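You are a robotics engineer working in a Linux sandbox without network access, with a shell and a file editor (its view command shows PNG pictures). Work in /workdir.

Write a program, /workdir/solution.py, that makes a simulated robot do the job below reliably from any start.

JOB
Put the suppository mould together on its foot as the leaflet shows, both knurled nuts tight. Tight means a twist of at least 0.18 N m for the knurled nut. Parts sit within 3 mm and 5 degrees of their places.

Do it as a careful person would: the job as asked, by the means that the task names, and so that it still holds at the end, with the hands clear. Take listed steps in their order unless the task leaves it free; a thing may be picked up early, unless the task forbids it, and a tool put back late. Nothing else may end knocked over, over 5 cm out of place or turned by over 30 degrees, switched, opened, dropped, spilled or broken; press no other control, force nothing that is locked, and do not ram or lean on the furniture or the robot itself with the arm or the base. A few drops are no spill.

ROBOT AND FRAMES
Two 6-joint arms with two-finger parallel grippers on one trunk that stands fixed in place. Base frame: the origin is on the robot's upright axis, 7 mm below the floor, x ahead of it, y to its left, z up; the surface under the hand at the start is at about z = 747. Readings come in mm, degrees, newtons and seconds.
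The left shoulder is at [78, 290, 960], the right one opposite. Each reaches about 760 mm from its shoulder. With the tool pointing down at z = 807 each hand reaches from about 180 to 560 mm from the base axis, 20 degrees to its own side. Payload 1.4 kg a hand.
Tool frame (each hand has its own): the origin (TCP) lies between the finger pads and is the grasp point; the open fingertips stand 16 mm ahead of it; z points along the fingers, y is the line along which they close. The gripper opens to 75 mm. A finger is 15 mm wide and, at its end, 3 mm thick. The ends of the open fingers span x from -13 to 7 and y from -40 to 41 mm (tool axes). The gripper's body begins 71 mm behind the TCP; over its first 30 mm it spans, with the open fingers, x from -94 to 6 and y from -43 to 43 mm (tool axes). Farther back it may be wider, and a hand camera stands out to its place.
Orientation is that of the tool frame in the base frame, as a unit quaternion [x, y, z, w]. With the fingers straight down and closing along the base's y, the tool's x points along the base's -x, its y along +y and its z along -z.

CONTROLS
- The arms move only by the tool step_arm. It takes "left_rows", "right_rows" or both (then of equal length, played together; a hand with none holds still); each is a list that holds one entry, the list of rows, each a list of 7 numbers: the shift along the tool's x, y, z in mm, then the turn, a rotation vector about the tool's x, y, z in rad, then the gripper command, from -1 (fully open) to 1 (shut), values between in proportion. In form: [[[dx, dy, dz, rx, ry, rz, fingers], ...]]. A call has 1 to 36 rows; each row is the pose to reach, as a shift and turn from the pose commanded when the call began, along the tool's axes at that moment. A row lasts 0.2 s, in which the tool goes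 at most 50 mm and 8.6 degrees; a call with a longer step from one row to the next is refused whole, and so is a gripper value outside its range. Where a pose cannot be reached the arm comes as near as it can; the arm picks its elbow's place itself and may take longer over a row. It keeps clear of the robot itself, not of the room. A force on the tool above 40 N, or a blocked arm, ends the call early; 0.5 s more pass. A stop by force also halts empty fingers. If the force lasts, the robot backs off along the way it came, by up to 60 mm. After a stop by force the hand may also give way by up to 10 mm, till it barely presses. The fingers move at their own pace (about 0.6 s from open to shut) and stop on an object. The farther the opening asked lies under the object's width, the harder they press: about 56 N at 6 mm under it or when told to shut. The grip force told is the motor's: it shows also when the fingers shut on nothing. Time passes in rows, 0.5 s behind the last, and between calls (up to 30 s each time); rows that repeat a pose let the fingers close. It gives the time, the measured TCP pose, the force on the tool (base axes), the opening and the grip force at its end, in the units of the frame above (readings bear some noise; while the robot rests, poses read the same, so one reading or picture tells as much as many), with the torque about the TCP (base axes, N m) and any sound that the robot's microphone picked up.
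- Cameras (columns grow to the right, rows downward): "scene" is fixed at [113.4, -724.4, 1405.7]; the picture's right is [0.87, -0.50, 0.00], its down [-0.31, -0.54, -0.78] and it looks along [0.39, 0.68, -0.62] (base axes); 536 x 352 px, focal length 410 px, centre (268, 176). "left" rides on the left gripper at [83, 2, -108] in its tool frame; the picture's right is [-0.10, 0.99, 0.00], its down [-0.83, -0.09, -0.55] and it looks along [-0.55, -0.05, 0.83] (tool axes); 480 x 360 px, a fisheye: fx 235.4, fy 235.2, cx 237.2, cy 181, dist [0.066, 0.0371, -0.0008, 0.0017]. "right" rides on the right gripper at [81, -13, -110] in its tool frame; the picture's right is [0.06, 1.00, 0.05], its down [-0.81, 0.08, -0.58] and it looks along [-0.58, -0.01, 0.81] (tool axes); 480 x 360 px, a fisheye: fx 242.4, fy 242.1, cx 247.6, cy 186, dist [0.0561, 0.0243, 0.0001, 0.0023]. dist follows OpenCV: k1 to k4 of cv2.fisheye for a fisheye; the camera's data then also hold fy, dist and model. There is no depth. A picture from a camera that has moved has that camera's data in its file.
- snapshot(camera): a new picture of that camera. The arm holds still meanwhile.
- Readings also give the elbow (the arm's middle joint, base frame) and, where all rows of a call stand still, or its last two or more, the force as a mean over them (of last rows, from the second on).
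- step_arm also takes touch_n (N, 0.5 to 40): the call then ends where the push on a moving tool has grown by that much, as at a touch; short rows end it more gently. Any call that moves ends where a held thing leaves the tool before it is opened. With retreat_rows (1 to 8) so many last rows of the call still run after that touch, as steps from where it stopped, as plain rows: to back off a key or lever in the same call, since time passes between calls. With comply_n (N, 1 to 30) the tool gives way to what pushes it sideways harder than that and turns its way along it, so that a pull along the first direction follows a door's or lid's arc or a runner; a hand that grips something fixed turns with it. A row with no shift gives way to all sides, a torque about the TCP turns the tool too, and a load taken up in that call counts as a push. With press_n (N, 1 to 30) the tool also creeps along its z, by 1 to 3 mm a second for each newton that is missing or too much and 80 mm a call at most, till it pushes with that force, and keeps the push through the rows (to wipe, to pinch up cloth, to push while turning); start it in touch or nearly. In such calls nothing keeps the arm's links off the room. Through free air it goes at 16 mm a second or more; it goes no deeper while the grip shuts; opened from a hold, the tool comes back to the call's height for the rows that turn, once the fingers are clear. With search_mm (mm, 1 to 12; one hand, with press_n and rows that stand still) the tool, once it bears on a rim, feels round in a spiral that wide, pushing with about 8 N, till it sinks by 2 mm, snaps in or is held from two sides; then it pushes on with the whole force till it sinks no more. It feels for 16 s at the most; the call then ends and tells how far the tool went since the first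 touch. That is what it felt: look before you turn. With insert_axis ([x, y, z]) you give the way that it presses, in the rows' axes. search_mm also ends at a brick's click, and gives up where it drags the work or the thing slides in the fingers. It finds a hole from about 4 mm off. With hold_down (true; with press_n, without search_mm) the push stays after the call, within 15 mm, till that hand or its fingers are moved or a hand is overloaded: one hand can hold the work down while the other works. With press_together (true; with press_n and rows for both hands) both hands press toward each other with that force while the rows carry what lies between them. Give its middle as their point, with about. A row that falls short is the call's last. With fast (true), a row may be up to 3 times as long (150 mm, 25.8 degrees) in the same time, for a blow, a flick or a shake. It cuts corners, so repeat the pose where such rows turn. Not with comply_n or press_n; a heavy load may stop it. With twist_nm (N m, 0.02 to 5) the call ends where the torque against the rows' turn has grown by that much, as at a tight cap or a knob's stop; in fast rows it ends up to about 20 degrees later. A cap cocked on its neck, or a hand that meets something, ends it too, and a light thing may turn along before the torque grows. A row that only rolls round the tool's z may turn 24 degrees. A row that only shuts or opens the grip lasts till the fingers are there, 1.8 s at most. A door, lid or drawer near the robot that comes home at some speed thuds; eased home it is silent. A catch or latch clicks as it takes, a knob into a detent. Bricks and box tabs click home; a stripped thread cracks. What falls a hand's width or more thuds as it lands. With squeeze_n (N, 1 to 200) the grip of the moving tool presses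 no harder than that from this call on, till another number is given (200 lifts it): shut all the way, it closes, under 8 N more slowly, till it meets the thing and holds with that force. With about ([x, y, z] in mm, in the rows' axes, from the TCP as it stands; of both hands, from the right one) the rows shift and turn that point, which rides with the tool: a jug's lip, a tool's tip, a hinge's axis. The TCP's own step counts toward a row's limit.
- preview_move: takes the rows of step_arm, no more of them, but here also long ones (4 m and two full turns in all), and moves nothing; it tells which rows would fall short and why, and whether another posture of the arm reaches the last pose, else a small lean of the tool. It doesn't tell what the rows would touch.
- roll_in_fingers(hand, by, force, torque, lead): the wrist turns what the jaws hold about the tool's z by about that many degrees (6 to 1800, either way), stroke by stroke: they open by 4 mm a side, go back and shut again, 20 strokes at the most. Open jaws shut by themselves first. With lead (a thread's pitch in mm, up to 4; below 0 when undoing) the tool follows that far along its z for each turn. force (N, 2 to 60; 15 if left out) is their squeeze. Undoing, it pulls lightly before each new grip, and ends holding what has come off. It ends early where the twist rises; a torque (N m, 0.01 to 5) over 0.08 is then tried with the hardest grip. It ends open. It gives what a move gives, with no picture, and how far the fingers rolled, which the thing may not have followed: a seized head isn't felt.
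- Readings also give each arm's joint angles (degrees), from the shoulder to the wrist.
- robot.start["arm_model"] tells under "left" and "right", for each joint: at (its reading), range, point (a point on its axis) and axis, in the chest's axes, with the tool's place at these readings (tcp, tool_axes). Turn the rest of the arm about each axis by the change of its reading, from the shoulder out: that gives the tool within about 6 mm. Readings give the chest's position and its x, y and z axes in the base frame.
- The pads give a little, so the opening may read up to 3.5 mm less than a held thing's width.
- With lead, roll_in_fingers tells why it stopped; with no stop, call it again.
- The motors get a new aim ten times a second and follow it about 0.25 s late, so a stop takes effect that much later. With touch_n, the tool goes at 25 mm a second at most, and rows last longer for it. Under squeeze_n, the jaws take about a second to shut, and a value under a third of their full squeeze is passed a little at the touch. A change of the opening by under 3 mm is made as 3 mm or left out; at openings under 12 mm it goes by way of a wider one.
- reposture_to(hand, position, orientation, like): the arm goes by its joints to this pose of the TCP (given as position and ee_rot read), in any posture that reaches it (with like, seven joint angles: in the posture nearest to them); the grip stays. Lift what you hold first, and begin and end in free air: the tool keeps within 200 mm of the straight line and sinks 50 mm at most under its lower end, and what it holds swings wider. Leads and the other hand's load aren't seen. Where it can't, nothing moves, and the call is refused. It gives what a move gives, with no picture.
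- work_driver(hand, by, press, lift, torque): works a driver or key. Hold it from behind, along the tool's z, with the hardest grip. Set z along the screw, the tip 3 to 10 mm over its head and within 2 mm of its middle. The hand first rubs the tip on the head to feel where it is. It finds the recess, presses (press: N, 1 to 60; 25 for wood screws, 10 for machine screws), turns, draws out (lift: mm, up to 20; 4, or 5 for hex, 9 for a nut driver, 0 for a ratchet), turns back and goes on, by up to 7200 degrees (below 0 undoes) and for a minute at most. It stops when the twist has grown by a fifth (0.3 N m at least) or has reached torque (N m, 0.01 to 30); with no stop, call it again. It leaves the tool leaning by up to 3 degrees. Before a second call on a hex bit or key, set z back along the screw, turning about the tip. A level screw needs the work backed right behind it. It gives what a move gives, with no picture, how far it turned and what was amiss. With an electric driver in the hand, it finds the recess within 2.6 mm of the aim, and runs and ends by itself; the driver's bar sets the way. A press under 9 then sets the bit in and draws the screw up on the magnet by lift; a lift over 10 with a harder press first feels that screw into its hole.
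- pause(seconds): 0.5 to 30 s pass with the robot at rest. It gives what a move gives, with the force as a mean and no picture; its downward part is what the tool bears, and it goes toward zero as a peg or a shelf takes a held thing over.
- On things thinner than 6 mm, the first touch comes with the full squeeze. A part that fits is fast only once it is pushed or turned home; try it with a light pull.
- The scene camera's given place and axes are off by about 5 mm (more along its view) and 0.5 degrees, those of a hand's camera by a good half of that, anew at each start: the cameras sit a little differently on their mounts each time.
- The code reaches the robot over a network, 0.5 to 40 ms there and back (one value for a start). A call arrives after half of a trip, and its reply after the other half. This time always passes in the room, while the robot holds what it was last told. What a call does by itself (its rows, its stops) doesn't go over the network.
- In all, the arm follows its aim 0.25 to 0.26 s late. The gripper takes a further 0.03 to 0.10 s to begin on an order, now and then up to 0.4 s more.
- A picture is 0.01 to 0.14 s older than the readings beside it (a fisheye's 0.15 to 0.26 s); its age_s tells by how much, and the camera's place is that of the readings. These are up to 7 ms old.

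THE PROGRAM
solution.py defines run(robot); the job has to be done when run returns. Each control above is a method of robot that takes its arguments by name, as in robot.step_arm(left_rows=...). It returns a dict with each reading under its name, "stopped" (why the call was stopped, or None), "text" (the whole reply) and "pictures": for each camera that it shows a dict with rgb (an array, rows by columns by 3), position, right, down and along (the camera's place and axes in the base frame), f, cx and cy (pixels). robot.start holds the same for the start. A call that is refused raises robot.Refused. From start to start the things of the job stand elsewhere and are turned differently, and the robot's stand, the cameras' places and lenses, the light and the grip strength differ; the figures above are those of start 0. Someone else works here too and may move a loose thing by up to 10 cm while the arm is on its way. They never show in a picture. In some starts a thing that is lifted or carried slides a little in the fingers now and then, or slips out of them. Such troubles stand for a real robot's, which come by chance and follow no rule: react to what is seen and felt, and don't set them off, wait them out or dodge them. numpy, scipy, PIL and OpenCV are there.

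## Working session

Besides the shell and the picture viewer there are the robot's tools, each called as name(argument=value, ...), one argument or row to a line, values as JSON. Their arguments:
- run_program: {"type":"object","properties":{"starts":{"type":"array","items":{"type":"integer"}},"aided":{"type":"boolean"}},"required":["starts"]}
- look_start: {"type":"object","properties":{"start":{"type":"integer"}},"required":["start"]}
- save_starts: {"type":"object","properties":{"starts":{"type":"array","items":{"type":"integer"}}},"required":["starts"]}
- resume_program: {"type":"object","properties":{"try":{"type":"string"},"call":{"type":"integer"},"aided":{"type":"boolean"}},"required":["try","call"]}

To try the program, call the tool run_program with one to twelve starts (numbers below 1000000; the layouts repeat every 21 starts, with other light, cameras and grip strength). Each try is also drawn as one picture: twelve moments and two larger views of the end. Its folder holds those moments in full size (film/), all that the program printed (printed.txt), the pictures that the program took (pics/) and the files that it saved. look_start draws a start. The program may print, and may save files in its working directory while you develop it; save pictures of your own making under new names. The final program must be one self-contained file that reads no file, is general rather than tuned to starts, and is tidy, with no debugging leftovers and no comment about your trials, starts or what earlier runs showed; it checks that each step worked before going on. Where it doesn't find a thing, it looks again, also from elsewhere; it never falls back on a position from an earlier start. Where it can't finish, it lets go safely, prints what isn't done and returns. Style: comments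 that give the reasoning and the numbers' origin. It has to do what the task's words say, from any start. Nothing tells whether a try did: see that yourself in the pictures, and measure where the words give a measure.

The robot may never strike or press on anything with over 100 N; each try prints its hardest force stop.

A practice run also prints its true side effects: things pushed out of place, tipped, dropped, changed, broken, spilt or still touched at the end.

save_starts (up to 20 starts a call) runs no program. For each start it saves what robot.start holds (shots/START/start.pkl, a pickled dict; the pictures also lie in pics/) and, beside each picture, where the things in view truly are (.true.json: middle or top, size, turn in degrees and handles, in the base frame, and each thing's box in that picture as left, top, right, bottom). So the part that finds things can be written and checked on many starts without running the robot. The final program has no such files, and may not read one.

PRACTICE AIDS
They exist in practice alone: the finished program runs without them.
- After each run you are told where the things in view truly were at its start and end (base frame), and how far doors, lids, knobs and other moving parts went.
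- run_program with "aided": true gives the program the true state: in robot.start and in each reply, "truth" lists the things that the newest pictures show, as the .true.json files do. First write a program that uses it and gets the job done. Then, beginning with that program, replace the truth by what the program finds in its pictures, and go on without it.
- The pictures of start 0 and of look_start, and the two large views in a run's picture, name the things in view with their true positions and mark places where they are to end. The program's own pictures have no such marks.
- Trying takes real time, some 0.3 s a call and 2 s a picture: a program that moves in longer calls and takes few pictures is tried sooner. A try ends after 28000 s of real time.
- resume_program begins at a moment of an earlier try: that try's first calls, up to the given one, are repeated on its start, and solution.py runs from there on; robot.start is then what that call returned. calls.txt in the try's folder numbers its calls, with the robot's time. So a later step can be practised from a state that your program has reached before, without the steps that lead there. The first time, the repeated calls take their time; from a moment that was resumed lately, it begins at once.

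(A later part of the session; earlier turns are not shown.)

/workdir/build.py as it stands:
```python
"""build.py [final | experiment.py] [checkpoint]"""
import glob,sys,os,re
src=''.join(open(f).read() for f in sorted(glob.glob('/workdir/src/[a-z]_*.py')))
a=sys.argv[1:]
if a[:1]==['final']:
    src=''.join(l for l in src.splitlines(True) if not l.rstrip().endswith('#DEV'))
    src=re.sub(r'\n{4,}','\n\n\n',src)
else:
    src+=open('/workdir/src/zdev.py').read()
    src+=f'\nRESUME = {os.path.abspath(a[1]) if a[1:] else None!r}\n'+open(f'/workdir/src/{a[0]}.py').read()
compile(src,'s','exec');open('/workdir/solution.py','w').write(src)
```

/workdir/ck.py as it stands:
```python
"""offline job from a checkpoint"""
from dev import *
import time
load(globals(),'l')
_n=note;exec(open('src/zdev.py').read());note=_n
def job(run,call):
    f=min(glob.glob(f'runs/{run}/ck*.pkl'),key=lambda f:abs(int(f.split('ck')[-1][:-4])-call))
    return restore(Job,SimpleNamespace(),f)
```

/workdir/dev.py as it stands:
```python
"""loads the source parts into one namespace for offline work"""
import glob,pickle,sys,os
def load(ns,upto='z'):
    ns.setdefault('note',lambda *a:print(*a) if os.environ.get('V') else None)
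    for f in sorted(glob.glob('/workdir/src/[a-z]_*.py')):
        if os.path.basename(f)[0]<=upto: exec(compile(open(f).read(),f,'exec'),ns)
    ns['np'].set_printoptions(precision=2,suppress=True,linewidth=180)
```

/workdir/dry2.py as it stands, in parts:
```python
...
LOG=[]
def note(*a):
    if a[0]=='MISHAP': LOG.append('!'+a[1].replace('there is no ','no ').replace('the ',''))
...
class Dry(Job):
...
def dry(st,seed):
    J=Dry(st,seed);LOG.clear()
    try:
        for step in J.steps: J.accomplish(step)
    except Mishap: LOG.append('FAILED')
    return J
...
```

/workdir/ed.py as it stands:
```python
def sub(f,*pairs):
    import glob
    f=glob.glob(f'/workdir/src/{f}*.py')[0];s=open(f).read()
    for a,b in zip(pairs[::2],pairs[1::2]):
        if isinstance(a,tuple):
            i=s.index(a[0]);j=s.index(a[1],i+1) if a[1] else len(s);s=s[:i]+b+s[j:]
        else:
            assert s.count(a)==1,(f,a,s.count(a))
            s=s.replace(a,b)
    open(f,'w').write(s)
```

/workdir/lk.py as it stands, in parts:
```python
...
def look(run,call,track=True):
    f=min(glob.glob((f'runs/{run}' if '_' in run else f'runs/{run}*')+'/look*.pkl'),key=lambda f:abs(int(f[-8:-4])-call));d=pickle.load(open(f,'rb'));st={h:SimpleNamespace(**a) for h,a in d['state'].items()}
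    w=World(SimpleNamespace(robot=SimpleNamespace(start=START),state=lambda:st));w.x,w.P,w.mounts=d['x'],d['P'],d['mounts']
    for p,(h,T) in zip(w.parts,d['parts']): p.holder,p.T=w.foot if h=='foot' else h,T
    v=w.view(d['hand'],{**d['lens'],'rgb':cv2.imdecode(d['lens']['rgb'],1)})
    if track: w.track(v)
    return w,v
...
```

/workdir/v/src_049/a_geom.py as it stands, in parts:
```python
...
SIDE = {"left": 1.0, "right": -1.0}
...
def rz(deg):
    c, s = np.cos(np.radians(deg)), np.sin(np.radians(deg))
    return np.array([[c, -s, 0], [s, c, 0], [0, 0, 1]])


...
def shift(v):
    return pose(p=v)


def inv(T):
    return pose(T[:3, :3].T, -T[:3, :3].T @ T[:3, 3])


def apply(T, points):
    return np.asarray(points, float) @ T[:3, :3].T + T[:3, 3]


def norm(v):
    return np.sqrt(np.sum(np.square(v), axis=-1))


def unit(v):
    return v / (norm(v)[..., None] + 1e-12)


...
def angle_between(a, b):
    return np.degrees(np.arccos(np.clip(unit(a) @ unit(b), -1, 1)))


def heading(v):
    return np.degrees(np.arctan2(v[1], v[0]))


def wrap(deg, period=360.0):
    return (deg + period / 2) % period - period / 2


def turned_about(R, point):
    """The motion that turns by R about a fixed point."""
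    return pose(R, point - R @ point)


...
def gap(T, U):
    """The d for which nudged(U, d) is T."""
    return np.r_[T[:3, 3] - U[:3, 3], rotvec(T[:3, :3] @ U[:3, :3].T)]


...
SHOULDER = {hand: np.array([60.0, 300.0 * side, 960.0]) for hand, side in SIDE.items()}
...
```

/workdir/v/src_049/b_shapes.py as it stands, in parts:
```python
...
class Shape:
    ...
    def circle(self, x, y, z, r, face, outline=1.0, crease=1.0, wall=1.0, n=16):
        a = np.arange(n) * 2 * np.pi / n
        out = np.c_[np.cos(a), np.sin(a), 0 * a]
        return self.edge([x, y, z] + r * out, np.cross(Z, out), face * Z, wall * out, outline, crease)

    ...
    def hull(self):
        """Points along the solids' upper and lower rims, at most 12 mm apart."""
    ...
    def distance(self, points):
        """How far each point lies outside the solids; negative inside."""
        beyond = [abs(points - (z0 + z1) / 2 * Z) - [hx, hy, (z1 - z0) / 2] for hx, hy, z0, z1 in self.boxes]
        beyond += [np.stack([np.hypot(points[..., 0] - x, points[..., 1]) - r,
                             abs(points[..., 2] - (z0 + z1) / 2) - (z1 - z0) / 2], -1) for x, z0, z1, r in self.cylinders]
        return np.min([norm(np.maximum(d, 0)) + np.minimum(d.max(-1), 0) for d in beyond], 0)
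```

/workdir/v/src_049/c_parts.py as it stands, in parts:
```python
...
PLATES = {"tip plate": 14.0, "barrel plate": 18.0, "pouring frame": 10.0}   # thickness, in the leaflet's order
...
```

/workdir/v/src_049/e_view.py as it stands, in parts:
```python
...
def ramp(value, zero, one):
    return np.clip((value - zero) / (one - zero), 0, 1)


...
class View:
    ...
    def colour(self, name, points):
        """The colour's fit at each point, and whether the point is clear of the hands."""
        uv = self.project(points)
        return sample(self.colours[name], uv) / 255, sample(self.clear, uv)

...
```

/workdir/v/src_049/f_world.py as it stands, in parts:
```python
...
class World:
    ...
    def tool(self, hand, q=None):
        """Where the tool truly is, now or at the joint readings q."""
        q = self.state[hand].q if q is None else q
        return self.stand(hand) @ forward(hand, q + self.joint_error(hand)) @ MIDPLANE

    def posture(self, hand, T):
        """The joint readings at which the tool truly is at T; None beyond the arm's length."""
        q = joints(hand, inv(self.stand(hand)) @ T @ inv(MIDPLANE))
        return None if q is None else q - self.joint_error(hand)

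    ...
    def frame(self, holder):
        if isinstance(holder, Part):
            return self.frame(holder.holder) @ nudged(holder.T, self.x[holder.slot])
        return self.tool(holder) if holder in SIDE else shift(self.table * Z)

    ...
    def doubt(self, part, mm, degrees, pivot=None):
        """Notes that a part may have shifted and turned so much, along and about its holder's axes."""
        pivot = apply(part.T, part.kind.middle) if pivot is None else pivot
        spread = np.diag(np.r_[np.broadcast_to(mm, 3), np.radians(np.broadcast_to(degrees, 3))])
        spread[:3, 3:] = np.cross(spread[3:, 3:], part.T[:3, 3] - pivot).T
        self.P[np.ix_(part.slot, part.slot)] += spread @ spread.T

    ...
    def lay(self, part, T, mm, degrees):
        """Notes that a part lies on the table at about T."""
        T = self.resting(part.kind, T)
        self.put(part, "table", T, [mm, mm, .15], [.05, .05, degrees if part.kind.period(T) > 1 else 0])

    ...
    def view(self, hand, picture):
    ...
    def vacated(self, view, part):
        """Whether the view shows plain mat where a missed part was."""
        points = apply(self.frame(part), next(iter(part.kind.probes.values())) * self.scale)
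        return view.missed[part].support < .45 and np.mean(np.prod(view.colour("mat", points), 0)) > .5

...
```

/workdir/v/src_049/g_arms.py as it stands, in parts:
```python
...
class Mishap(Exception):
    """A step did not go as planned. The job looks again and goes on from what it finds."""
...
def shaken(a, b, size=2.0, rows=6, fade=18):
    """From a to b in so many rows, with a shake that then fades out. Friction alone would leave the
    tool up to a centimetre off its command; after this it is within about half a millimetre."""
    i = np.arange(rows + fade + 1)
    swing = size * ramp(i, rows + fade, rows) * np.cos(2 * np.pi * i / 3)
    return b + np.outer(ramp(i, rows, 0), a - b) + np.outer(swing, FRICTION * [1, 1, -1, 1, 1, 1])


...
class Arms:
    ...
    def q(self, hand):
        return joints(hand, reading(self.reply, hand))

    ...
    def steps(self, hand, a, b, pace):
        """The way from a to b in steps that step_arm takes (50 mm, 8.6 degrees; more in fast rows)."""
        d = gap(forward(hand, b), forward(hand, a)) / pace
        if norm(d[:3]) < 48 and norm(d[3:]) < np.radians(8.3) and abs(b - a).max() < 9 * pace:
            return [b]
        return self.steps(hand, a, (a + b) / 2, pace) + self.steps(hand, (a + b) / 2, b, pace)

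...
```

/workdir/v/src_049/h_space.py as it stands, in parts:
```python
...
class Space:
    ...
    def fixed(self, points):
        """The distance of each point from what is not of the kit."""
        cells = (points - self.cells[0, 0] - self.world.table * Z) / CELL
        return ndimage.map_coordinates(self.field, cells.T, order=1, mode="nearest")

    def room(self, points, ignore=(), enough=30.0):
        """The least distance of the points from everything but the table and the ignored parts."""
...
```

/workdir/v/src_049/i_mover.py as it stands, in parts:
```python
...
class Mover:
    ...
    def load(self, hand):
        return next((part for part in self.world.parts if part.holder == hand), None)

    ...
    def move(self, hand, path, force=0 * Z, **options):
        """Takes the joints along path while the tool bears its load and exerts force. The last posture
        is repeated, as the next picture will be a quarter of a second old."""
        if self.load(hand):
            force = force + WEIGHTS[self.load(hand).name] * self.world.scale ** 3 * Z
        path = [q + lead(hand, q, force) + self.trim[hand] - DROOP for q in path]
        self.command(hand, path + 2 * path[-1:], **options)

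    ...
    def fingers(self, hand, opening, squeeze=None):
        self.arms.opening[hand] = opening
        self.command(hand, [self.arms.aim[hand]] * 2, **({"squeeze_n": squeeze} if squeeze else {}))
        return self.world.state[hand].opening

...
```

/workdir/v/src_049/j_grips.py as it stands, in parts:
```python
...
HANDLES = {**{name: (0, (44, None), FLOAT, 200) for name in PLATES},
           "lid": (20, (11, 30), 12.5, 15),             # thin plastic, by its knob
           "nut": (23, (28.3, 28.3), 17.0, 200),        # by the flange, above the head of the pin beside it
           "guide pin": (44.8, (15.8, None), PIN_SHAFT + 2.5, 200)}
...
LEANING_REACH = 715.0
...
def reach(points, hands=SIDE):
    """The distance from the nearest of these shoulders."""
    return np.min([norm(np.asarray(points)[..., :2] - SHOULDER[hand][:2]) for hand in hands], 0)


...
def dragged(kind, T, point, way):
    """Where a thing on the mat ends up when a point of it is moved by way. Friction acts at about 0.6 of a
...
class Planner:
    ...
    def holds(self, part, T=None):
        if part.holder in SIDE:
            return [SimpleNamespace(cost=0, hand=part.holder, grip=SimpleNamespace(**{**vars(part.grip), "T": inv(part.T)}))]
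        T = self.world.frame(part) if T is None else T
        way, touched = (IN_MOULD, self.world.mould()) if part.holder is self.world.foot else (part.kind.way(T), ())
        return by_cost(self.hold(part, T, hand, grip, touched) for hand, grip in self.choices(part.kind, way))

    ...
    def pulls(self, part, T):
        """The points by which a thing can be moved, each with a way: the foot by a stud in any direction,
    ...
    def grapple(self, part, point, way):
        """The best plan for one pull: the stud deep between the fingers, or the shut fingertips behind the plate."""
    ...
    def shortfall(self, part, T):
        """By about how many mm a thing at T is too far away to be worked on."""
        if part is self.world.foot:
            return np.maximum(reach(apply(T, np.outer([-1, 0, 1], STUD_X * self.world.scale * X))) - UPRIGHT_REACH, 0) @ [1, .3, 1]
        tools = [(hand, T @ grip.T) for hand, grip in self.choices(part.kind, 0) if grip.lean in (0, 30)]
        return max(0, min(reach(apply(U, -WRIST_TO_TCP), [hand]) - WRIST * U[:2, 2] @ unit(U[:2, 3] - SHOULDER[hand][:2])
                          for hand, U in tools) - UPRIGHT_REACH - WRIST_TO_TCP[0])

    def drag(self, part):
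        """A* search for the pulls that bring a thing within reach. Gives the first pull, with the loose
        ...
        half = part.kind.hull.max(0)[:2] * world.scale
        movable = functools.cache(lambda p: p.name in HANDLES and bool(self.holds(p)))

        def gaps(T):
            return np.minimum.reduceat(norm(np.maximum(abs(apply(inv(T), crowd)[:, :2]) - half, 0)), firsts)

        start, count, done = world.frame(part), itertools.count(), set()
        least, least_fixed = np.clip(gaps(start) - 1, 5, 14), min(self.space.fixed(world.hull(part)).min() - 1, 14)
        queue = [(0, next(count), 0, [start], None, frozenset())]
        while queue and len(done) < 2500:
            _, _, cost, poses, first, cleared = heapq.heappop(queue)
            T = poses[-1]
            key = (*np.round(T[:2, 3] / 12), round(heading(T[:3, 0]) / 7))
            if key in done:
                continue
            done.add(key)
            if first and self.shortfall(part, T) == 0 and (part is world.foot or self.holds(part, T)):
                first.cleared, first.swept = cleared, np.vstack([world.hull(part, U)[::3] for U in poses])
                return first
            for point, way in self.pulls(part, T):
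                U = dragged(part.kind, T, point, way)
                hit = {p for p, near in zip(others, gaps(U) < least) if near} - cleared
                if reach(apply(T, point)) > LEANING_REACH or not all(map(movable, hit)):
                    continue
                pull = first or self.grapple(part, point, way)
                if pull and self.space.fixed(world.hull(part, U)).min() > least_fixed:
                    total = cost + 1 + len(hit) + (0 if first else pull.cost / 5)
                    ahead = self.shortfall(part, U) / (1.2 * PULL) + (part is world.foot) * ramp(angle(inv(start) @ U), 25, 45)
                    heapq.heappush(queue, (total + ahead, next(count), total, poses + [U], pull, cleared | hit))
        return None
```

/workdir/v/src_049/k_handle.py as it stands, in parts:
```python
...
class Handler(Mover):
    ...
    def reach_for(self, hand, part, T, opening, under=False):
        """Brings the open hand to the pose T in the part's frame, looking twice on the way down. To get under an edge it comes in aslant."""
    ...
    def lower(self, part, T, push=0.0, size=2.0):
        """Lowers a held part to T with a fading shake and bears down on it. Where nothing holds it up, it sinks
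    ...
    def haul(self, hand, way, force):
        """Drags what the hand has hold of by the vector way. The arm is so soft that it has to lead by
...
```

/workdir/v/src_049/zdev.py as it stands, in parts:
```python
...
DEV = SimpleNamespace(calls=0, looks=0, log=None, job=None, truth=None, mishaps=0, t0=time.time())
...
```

```bash
cd /workdir && export OMP_NUM_THREADS=1 OPENBLAS_NUM_THREADS=1 && cat > t39.py <<'E'
from ck import *
D=pickle.load(open('v/drags.pkl','rb'))
E=[d for d in D if d[0]=='foot']
rows=[]
for n,A,B,p,w,m,l in E:
    u=unit(w);v=np.cross(Z,u);act=apply(B,p)-apply(A,p);ax=unit(A[:3,:3]@p*[1,1,0])
    hand=min(SIDE,key=lambda h:reach(apply(A,p),[h]));o=unit((apply(A,p)-SHOULDER[hand])*[1,1,0])
    rows.append([wrap(heading(u)-heading(ax),180),wrap(heading(u)-heading(o),180),m@u,m@v,(act-m)@u,(act-m)@v,act@v,(act-m)@o,(act-m)@np.cross(Z,o)])
rows=np.array(rows)
for col in (0,1):
  print('by angle to',['foot axis','radial'][col],': n, moved along, across, surprise along, across, total across, s radial, s tangential')
  for a in range(-90,90,30):
    r=rows[(rows[:,col]>=a)&(rows[:,col]<a+30)];print(a,len(r),r[:,2:].mean(0).round(1),r[:,2:].std(0).round(1))
E
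python3 t39.py; grep -B6 -m6 "moved" runs/049_start94/notes.txt | grep haul | head -14; awk '$1>=343 && $1<=395' runs/049_start94/notes.txt | grep -E "haul|moved"
```

```text
by angle to foot axis : n, moved along, across, surprise along, across, total across, s radial, s tangential
-90 63 [37.9 -4.5 -6.  -0.6 -5.1  5.7  0.7] [3.2 3.3 2.5 1.4 4.3 2.4 2.5]
-60 82 [37.5 -7.4 -5.7 -1.7 -9.1  5.1  2.3] [3.1 3.3 2.2 1.3 4.2 2.1 2.4]
-30 153 [37.1 -2.3 -7.1 -0.1 -2.4  4.9  2.6] [2.5 3.1 1.2 1.5 3.7 2.1 4.5]
0 63 [36.6  2.9 -7.5  0.2  3.1  4.4 -1.2] [1.9 2.8 1.4 1.7 3.5 2.4 5.8]
30 12 [38.7  7.8 -6.9  2.8 10.6  4.6 -5.8] [5.4 3.6 2.6 1.2 4.2 2.1 1.9]
60 21 [38.9  2.2 -6.7  1.1  3.3  5.7 -2.5] [3.7 2.9 2.5 1.4 2.4 3.  2.4]
by angle to radial : n, moved along, across, surprise along, across, total across, s radial, s tangential
-90 25 [37.3 -2.7 -7.6 -1.  -3.8  2.9 -6.7] [2.3 3.3 0.8 1.3 4.  1.  2.7]
-60 46 [37.   3.1 -7.8  0.4  3.6  5.  -6. ] [3.6 3.7 1.7 1.7 4.6 1.8 1.5]
-30 62 [38.2 -2.  -5.6  0.6 -1.4  5.3 -1.8] [3.1 5.7 2.6 1.8 7.2 2.6 2.1]
0 128 [37.5 -5.7 -6.3 -1.3 -7.1  5.8  2.7] [3.2 4.  2.1 1.3 5.  2.2 1.2]
30 116 [36.9 -1.3 -7.   0.3 -1.1  5.1  4.9] [2.1 3.5 1.1 1.6 3.9 1.5 0.9]
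60 17 [38.   0.8 -7.  -0.6  0.2  0.7  3.9] [3.3 3.2 1.3 1.7 4.1 2.4 5.7]
72   haul [-4.82  7.84 -1.  ] [-8.6  12.92  2.2 ]
73   haul [-5.68  9.14 -1.  ] [-6.01 15.45  3.52]
74   haul [-6.28 10.64 -1.  ] [-0.96 10.74  3.81]
75   haul [-6.38 11.71 -1.  ] [0.96 8.55 3.9 ]
76   haul [-6.28 12.57 -1.  ] [2.17 6.87 3.64]
88   haul [-4.31  7.47 -1.  ] [-5.28  5.25  1.14]
89   haul [-4.84  7.99 -1.  ] [-11.96  15.26   1.22]
90   haul [-6.04  9.49 -1.  ] [-9.67 17.32  2.82]
91   haul [-7.   10.99 -1.  ] [-2.99 11.5   3.51]
92   haul [-7.3  12.14 -1.  ] [0.87 7.39 3.74]
106   haul [ 0.    8.77 -1.  ] [-0.39  5.82  1.08]
107   haul [-0.04  9.35 -1.  ] [-0.34 17.13  0.99]
108   haul [-0.07 10.85 -1.  ] [-0.35 17.81  1.87]
109   haul [-0.11 12.35 -1.  ] [-0.33 11.29  2.24]
343   moved [ 35.23 -21.13  -0.  ] surprise [ 5.3  -3.91  3.51]
355   haul [-2.    2.23 -2.5 ] [8.54 1.85 9.28]
356   haul [-1.15  2.42 -2.5 ] [6.53 3.03 8.75]
357   haul [-0.5   2.72 -2.5 ] [ 9.18 -3.88  8.2 ]
358   haul [ 0.42  2.33 -2.5 ] [2.9  0.95 8.75]
362   moved [-29.6   28.84   0.  ] surprise [2.51 3.01 1.58]
370   haul [-1.2   2.75 -2.5 ] [12.94 -8.6   4.  ]
371   haul [ 0.09  1.89 -2.5 ] [ 7.59 -2.56  5.05]
372   haul [ 0.85  1.63 -2.5 ] [-0.34 -1.41  2.2 ]
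373   haul [ 0.82  1.49 -2.5 ] [0.16 0.57 2.25]
377   moved [-16.15  36.1    0.  ] surprise [-0.68  4.65  3.07]
388   haul [-0.41  2.97 -2.5 ] [ 5.51 -7.6   6.68]
389   haul [ 0.14  2.21 -2.5 ] [ 6.03 -2.71  9.41]
390   haul [ 0.74  1.94 -2.5 ] [ 3.84 -4.35  9.17]
391   haul [ 1.13  1.51 -2.5 ] [ 2.28 -1.07  9.23]
395   moved [-7.79 40.69 -0.  ] surprise [  9.61   4.16 -10.09]
```

```bash
cd /workdir && export OMP_NUM_THREADS=1 OPENBLAS_NUM_THREADS=1 && python3 - <<'E'
from ed import sub
sub('g_','''FRICTION = np.array([.3, 1, .5, .55, .5, .5])       # degrees that a command may differ before the joint follows
''','''FRICTION = np.array([.3, 1, .5, .55, .5, .5])       # degrees that a command may differ before the joint follows
FLEX = .65                                          # mm/N that the tool gives without the motors showing it
''')
sub('j_',('def dragged(','class Planner'),'''def dragged(kind, T, point, way):
    """The poses that a thing on the mat goes through when a point of it is moved by way. Friction acts at about
    0.7 of a plate's half-length, and farther out under the foot, which stands on its corners."""
    spread, poses = (.85 if kind.name == "foot" else .7) * kind.hull[:, 0].max(), []
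    for _ in range(4):
        r = T[:3, :3] @ point * [1, 1, 0]
        turn = (r[0] * way[1] - r[1] * way[0]) / 4 / (spread ** 2 + r @ r)
        T = shift(way / 4) @ turned_about(rz(np.degrees(turn)), T[:3, 3] + r) @ T
        poses.append(T)
    return poses


''',
'''        parts that have to be moved out of the way and the ground that all the pulls will sweep."""''',
'''        parts that have to be moved out of the way and the ground that all the pulls will sweep. A pull may
        end a centimetre off, so what must not be moved is given a wide berth where there is room."""''',
'''            return np.minimum.reduceat(norm(np.maximum(abs(apply(inv(T), crowd)[:, :2]) - half, 0)), firsts)
''','''            out = abs(apply(inv(T), crowd)[:, :2]) - half
            return np.minimum.reduceat(norm(np.maximum(out, 0)) + np.minimum(out.max(1), 0), firsts)
''',
'''        movable = functools.cache(lambda p: p.name in HANDLES and bool(self.holds(p)))
''','''        movable = functools.cache(lambda p: p.name in HANDLES and bool(self.holds(p)))
        staying = [p.name == "pin block" for p in others]
''',
('            for point, way in self.pulls(part, T):','                    ahead ='),
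'''            under_way = np.minimum(least, gaps(T) - 1) - 3 * ramp(gaps(T), 5, 14)
            for point, way in self.pulls(part, T):
                if reach(apply(T, point)) > LEANING_REACH:
                    continue
                sweep = dragged(part.kind, T, point, way)
                U, passing = sweep[-1], np.array([gaps(U) for U in sweep])
                hit = {p for p, near in zip(others, (passing[-1] < least) | (passing.min(0) < under_way)) if near} - cleared
                pull = all(map(movable, hit)) and (first or self.grapple(part, point, way))
                if pull and self.space.fixed(world.hull(part, U)).min() > least_fixed:
                    total = cost + 1 + len(hit) + (0 if first else pull.cost / 5) + 2 * ramp(passing.min(0), 28, 8) ** 2 @ staying
''')
sub('k_',('    def haul(','        world.doubt(part, 0, [0, 0, 6]'),
'''    def haul(self, hand, way, force):
        """Drags what the hand has hold of by the vector way. The arm is so soft that it has to lead by
        centimetres, so the pull is adjusted stage by stage to how far it has stayed behind."""
        start, stages = self.world.tool(hand), 1 + int(norm(way) / 12)
        self.trim[hand] = np.zeros(6)
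        for stage in range(1, stages + 7):
            goal = shift(way * min(stage / stages, 1) + FLEX * force * [1, 1, 0]) @ start
            self.move(hand, shaken(self.arms.q(hand), self.posture(hand, goal), 1.0, 3, 6), force)
            lag = gap(goal, self.world.tool(hand))[:3] * [1, 1, 0]
            note("  haul", force, lag)  #DEV
            if stage >= stages and lag @ unit(way) < 6:
                break
            force = force + .1 * np.clip(lag, -15, 15)
        return way - lag

    def pull(self, part, plan):
        world, hand = self.world, plan.hand
        note("pull", hand, part.name, plan.point, plan.way, "lean", angle_between(plan.T[:3, 2], -Z), plan.run_up)  #DEV
        self.reach_for(hand, part, plan.T, plan.opening)
        if part is world.foot and not 4 < self.fingers(hand, 0, 200) < 11:
            raise Mishap("the stud is not between the fingers")
        # The foot takes about 10 N lengthwise and 6 when one end swings. A fingertip has to bear down
        # behind a plate, and as it sinks it takes up half of its run-up.
        T, along = world.frame(part), unit(plan.way)
        force = 6 * along + 4.5 * (along @ T[:3, 0]) * T[:3, 0] - Z if part is world.foot else 3 * along - 2.5 * Z
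        moved = self.haul(hand, plan.way + plan.run_up / 2 * along, force) - plan.run_up / 2 * along
        world.lay(part, dragged(part.kind, T, plan.point, moved)[-1], 3 + plan.run_up / 3, 1)
''')
E
cat dry2.py | head -70
```

```text
"""the real step logic with mocked motions and random disturbances: dry2.py seed layouts"""
from dev import *
import time
load(globals(),'l')
LOG=[]
def note(*a):
    if a[0]=='MISHAP': LOG.append('!'+a[1].replace('there is no ','no ').replace('the ',''))
def checkpoint(*a): pass
class Dry(Job):
    def __init__(s,st,seed):
        d=pickle.load(open(f'v/w{st}.pkl','rb'));super().__init__(SimpleNamespace(start=d['start'],Refused=KeyError));w=s.world;w.x,w.P=d['x'],d['P']
        s.r=np.random.default_rng([st,seed]);w.x[0]=s.r.uniform(.96,1.04)
        for p,(h,T) in zip(w.parts,d['parts']):
            p.holder,p.T=h,T
            if p.name=='nut': p.T=shift(T[:3,3]*[1,1,0])
        # the parts swap places from start to start
        pl=w.parts[1:4];Ts=[p.T for p in pl]
        for p,i in zip(pl,s.r.permutation(3)): p.T=Ts[i]
        for p in w.parts: w.lay(p,shift(s.r.normal(0,3,3))@w.frame(p),1,1)
        s.space.heights=np.minimum(s.space.heights,d['heights']);s.space.carve([]);s.when=s.r.integers(0,9,2);s.n=0
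    def scatter(s,p,centre,far,turn):
        w=s.world
        for _ in range(200):
            m=w.middle(p);T=shift((centre-m+rz(s.r.uniform(0,360))[:,0]*s.r.uniform(.4,1)*far)*[1,1,0])@turned_about(rz(s.r.uniform(-turn,turn)),m)@w.frame(p)
            h=w.hull(p,T)
            if h[:,0].min()>165 and s.space.room(h[h[:,0]>190] if (h[:,0]>190).any() else h+30*X,[p])>6 and all(p.kind.shape.distance(apply(inv(T),w.hull(o))).min()>5 for o in w.parts if o is not p):
                w.lay(p,T,1,1);return
    def pick(s,p,take):
        w=s.world;s.n+=1
        if s.n-1==s.when[0]: s.scatter(p,w.middle(p),100,20);raise Mishap('moved%s'%w.middle(p)[:2].round())
        if s.n-1==s.when[1]: s.scatter(p,w.middle(p)+s.r.random()*(w.middle(w.foot)-w.middle(p)),120 if p.kind.round else 70,180);raise Mishap('slip%s'%w.middle(p)[:2].round())
        w.state[take.hand].q=w.posture(take.hand,w.frame(p)@take.grip.T);w.put(p,take.hand,w.frame(p),1,1);p.grip=take.grip
    def set_down(s,p,put): s.world.lay(p,put.T,1,1);LOG.append(f'R{p.name[:3]}')
    def fit(s,p,step,put): s.world.put(p,s.world.foot,put.T,1,1);step.part,step.done=p,True;LOG.append(p.name[0].upper())
    def pull(s,p,d):
        w=s.world;T=dragged(p.kind,w.frame(p),d.point,d.way*s.r.uniform(.85,1.1));w.lay(p,turned_about(rz(s.r.normal(0,3)),apply(T,d.point))@T,1,1);LOG.append(p.name[0])
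    def recover(s,step): pass
    def explore(s,p): s.setbacks+=3;raise Mishap('no way '+p.name+str(s.world.middle(p)[:2].round()))
def dry(st,seed):
    J=Dry(st,seed);LOG.clear()
    try:
        for step in J.steps: J.accomplish(step)
    except Mishap: LOG.append('FAILED')
    return J
if __name__=='__main__':
  for seed in map(int,sys.argv[1].split(',')):
    for st in map(int,sys.argv[2:] or range(21)):
        t=time.time();dry(st,seed);print(seed,st,f'{time.time()-t:.0f}s',*LOG,flush=True)
```

```bash
cd /workdir && export OMP_NUM_THREADS=1 OPENBLAS_NUM_THREADS=1 && python3 - <<'E'
s=open('dry2.py').read()
i=s.index("        w=s.world;T=dragged(");j=s.index("    def recover")
s=s[:i]+'''        w=s.world;S=dragged(p.kind,w.frame(p),d.point,d.way*s.r.uniform(.82,1.05)+s.r.normal(0,3)*np.cross(Z,unit(d.way)));e=s.r.normal(0,2 if p is w.foot else 4)
        for i,T in enumerate(S):
            w.lay(p,turned_about(rz(e*(i+1)/4),apply(T,d.point))@T,1,1);s.gap=min(s.gap,w.distance(p,w.hull(w.parts[4])*[1,1,0]+(w.table+7)*Z).min());s.fix=min(s.fix,s.space.fixed(w.hull(p)).min())
        LOG.append(p.name[0])
    gap=fix=99
'''+s[j:]
s=s.replace("dry(st,seed);print(seed,st,f'{time.time()-t:.0f}s',*LOG,flush=True)","J=dry(st,seed);print(seed,st,f'{time.time()-t:.0f}s gap {J.gap:.0f} fix {J.fix:.0f}',''.join(l if len(l)==1 or 'no' in l or l=='FAILED' else l[0].lower() for l in LOG),flush=True)")
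s=s.replace("for step in J.steps:","for step in J.steps[:int(os.environ.get('N',9))]:").replace("import time","import time,os")
open('dry2.py','w').write(s)
E
(N=3 timeout 570 python3 dry2.py 1 $(seq 0 2 20) > v/a.txt 2>&1 &); N=3 timeout 560 python3 dry2.py 1 $(seq 1 2 20) > v/b.txt 2>&1; sleep 10; cat v/a.txt v/b.txt | cut -c1-150
```

```text
1 0 80s gap 29 fix 99 rrffff!no way tip plate[ 677. -188.]!no way tip plate[ 677. -188.]!no way tip plate[ 677. -188.]!no way tip plate[ 677. -188.]FA
1 2 68s gap 17 fix 61 r!rfffrfffffTBpppP
1 4 28s gap 22 fix 19 rrfffffftrTB!P
1 6 23s gap 27 fix 50 !rffff!fTrBrP
1 8 19s gap 70 fix 36 fffffTBpprP
1 10 41s gap 27 fix 18 !rfffffffffTbbbbbbbBP
1 12 36s gap 36 fix 55 !r!rffffffTBrP
1 1 32s gap 31 fix 99 rrfffffff!rf!rTrBP
1 3 41s gap 92 fix 38 rfffffffrTr!!rBP
1 5 30s gap 27 fix 80 rrrffffffrT!!rBrP
1 7 37s gap 27 fix 68 !rrfffffrfTBP
1 9 40s gap 81 fix 66 rffrfffffrT!!rBP
1 11 13s gap 22 fix 59 !ffffTBrP
1 13 18s gap 37 fix 99 rffffrTB!r!rP
1 15 1s gap 99 fix 99 T!BP
1 17 53s gap 12 fix 23 ff!rfrtttttTBP
1 19 33s gap 34 fix 99 rfffrrff!T!BrP
```

```bash
cd /workdir && export OMP_NUM_THREADS=1 OPENBLAS_NUM_THREADS=1 && cat > t40.py <<'E'
import os;os.environ['N']='3'
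from dry2 import *
def draw(J,extra=[]):
    w=J.world;im=cv2.resize((255-np.minimum(J.space.heights*2,150)).astype(np.uint8),None,fx=10,fy=10,interpolation=0);im=np.dstack([im]*3)
    for p in w.parts:
        if p.holder: cv2.polylines(im,[cv2.convexHull((w.hull(p)[:,1::-1]+[905,5]).astype(np.int32))],True,(0,0,255) if p.name=='pin block' else (255,0,0) if p.name in PLATES else (0,0,0),2)
    for e in extra:
        for u in e: cv2.circle(im,tuple((u[1::-1]+[905,5]).astype(int)),2,(0,160,0),-1)
    return cv2.resize(im[150:850,300:1500][::-1,::-1],None,fx=.5,fy=.5,interpolation=cv2.INTER_AREA)
if __name__=='__main__':
    st,seed=map(int,sys.argv[1:3])
    a=draw(Dry(st,seed))
    def ex(s,p): s.setbacks+=30;raise Mishap('no way')
    Dry.explore=ex
    J=dry(st,seed);print(LOG);cv2.imwrite('v/m.png',np.hstack([a,draw(J)]))
    pickle.dump([(getattr(p.holder,'name',p.holder),p.T) for p in J.world.parts],open('v/stuck.pkl','wb'))
E
python3 t40.py 0 1; tail -4 v/a.txt
```

```text
['Rgui', 'Rnut', 'f', 'f', 'f', 'f', '!no way', 'FAILED']
1 8 19s gap 70 fix 36 fffffTBpprP
1 10 41s gap 27 fix 18 !rfffffffffTbbbbbbbBP
1 12 36s gap 36 fix 55 !r!rffffffTBrP
1 14 37s gap 49 fix 48 r!ffffffttTr!BP
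```

View /workdir/v/m.png

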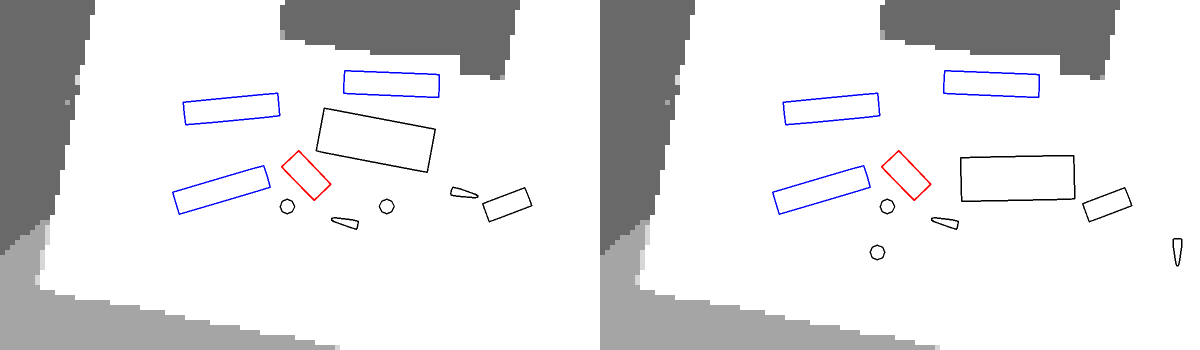

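```bash
cd /workdir && export OMP_NUM_THREADS=1 OPENBLAS_NUM_THREADS=1 && tail -3 v/a.txt; cat > t41.py <<'E'
from t40 import *
J=Dry(0,1);w=J.world;pl=J.planner
for p,(h,T) in zip(w.parts,pickle.load(open('v/stuck.pkl','rb'))): p.holder,p.T=h,T
p=w.parts[1];T=w.frame(p)
print(w.scale,pl.shortfall(p,T),J.space.fixed(w.hull(p)).min())
for pt,way in pl.pulls(p,T):
    g=pl.grapple(p,pt,way);U=dragged(p.kind,T,pt,way)[-1];print(pt.round(),way.round(),round(reach(apply(T,pt))),g and round(g.cost,1),round(pl.shortfall(p,U)),round(J.space.fixed(w.hull(p,U)).min()))
for d in range(0,140,10):
    U=shift(-d*X)@T;print(d,round(pl.shortfall(p,U)),len(pl.holds(p,U)),round(w.distance(w.foot,w.hull(p,U)).min()),end=' | ')
t=time.time();print(pl.drag(p),time.time()-t)
E
python3 t41.py
```

```text
1 16 59s gap 40 fix 14 rfffffrfff!tTr!BrP
1 18 22s gap 16 fix 48 rfffffTBrP
1 20 52s gap 66 fix 37 !rrfffrfffffftTrBpr!P
1.0311791033022508 116.14665395005841 34.15459562704797
[-77. -23.  14.] [-40.   2.   0.] 637 1.3 76 32
[-77.  23.  14.] [40. -2. -0.] 592 0.8 145 -4
[-41. -23.  14.] [-40.   2.   0.] 642 1.5 66 45
[-41.  23.  14.] [40. -2. -0.] 597 0.9 159 -5
[  0. -23.  14.] [-40.   2.   0.] 649 1.5 76 60
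[ 0. 23. 14.] [40. -2. -0.] 605 0.9 156 -5
[ 41. -23.  14.] [-40.   2.   0.] 659 1.5 102 43
[41. 23. 14.] [40. -2. -0.] 615 1.0 122 -5
[ 77. -23.  14.] [-40.   2.   0.] 670 1.7 112 29
[77. 23. 14.] [40. -2. -0.] 627 1.0 108 -1
0 116 0 118 | 10 106 0 108 | 20 96 0 98 | 30 86 0 88 | 40 76 0 78 | 50 66 0 68 | 60 56 0 58 | 70 46 0 48 | 80 36 0 38 | 90 26 1 28 | 100 16 5 18 | 110 6 6 8 | 120 0 0 -2 | 130 0 0 -3 | None 15.187840223312378
```

```bash
cd /workdir && export OMP_NUM_THREADS=1 OPENBLAS_NUM_THREADS=1 && python3 - <<'E'
from ed import sub
sub('j_','''        queue = [(0, next(count), 0, [start], None, frozenset())]
        while queue and len(done) < 2500:
''','''        queue, best, short = [(0, next(count), 0, [start], None, frozenset())], None, 40
        if part is world.foot:
            short = np.clip(self.shortfall(part, start) - 15, 1, short)
        while queue and len(done) < (60 * short if best else 2500):     # the longer it takes, the less will do
''',
'''            if first and self.shortfall(part, T) == 0 and (part is world.foot or self.holds(part, T)):
                first.cleared, first.swept = cleared, np.vstack([world.hull(part, U)[::3] for U in poses])
                return first
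''','''            if first and self.shortfall(part, T) < short and (part is world.foot or self.holds(part, T)):
                best, short = first, self.shortfall(part, T)
                best.cleared, best.swept = cleared, np.vstack([world.hull(part, U)[::3] for U in poses])
''',
'''cleared | hit))
        return None
''','''cleared | hit))
        return best
''')
E
(N=3 nohup python3 dry2.py 1,3,5 > v/a.txt 2>&1 &); N=3 python3 dry2.py 2,4,6 > v/b.txt 2>&1; while pgrep -f dry2.py >/dev/null; do sleep 5; done
```

```text
Still running in the background as job /tmp/bash_jobs.1000/404c6f4556ac (pid 29329).
```

```bash
cd /workdir && sleep 400; cat v/a.txt v/b.txt | wc -l; cat v/a.txt v/b.txt | awk '$5<9 || $7<8 || /no|FAIL/ || length($8)>30' | cut -c1-150; pgrep -af "python3 dry2" | cut -c1-60
```

```text
126
```

```bash
cd /workdir && export OMP_NUM_THREADS=1 OPENBLAS_NUM_THREADS=1 && cat > t42.py <<'E'
from lk import *
import re
for R in sorted(glob.glob('runs/049_*')):
    out=[]
    for l in open(R+'/notes.txt'):
        if ' look ' in l and any(float(v)<.3 and float(s)>=.5 for v,s in re.findall(r'![a-z ]+:([\d.]+)/([\d.]+)',l)):
            c=int(l.split()[0]);w,v=look(R[5:],c)
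            out+=[f'{c}:{p.name[:4]}:{f.support:.2f}/{f.size:.0f}{"V" if w.vacated(v,p) else ""}' for p,f in v.missed.items() if p.holder=='table' and f.support<.4]
    print(R[-2:],*out[:14])
E
python3 t42.py
```

```text
87
88
89
90
91 258:barr:0.00/139V
92
93
94 233:pin :0.03/75 235:pin :0.08/83 237:pin :0.05/90 248:pin :0.08/55 275:pin :0.02/34 362:pin :0.06/38 364:pin :0.07/76 366:pin :0.17/82 377:pin :0.20/93 381:pin :0.06/101
95
96
```

```bash
cd /workdir && python3 - <<'E'
from ed import sub
sub('f_','"""Whether the view shows plain mat where a missed part was."""','"""Whether the view shows hardly an edge, or few edges and plain mat, where a missed part was."""',
'''        return view.missed[part].support < .45 and np.mean(np.prod(view.colour("mat", points), 0)) > .5''',
'''        return view.missed[part].support < (.45 if np.mean(np.prod(view.colour("mat", points), 0)) > .5 else .2)''')
E
python3 build.py x0 && cp -r src v/src_050
```

```text
(no output)
```

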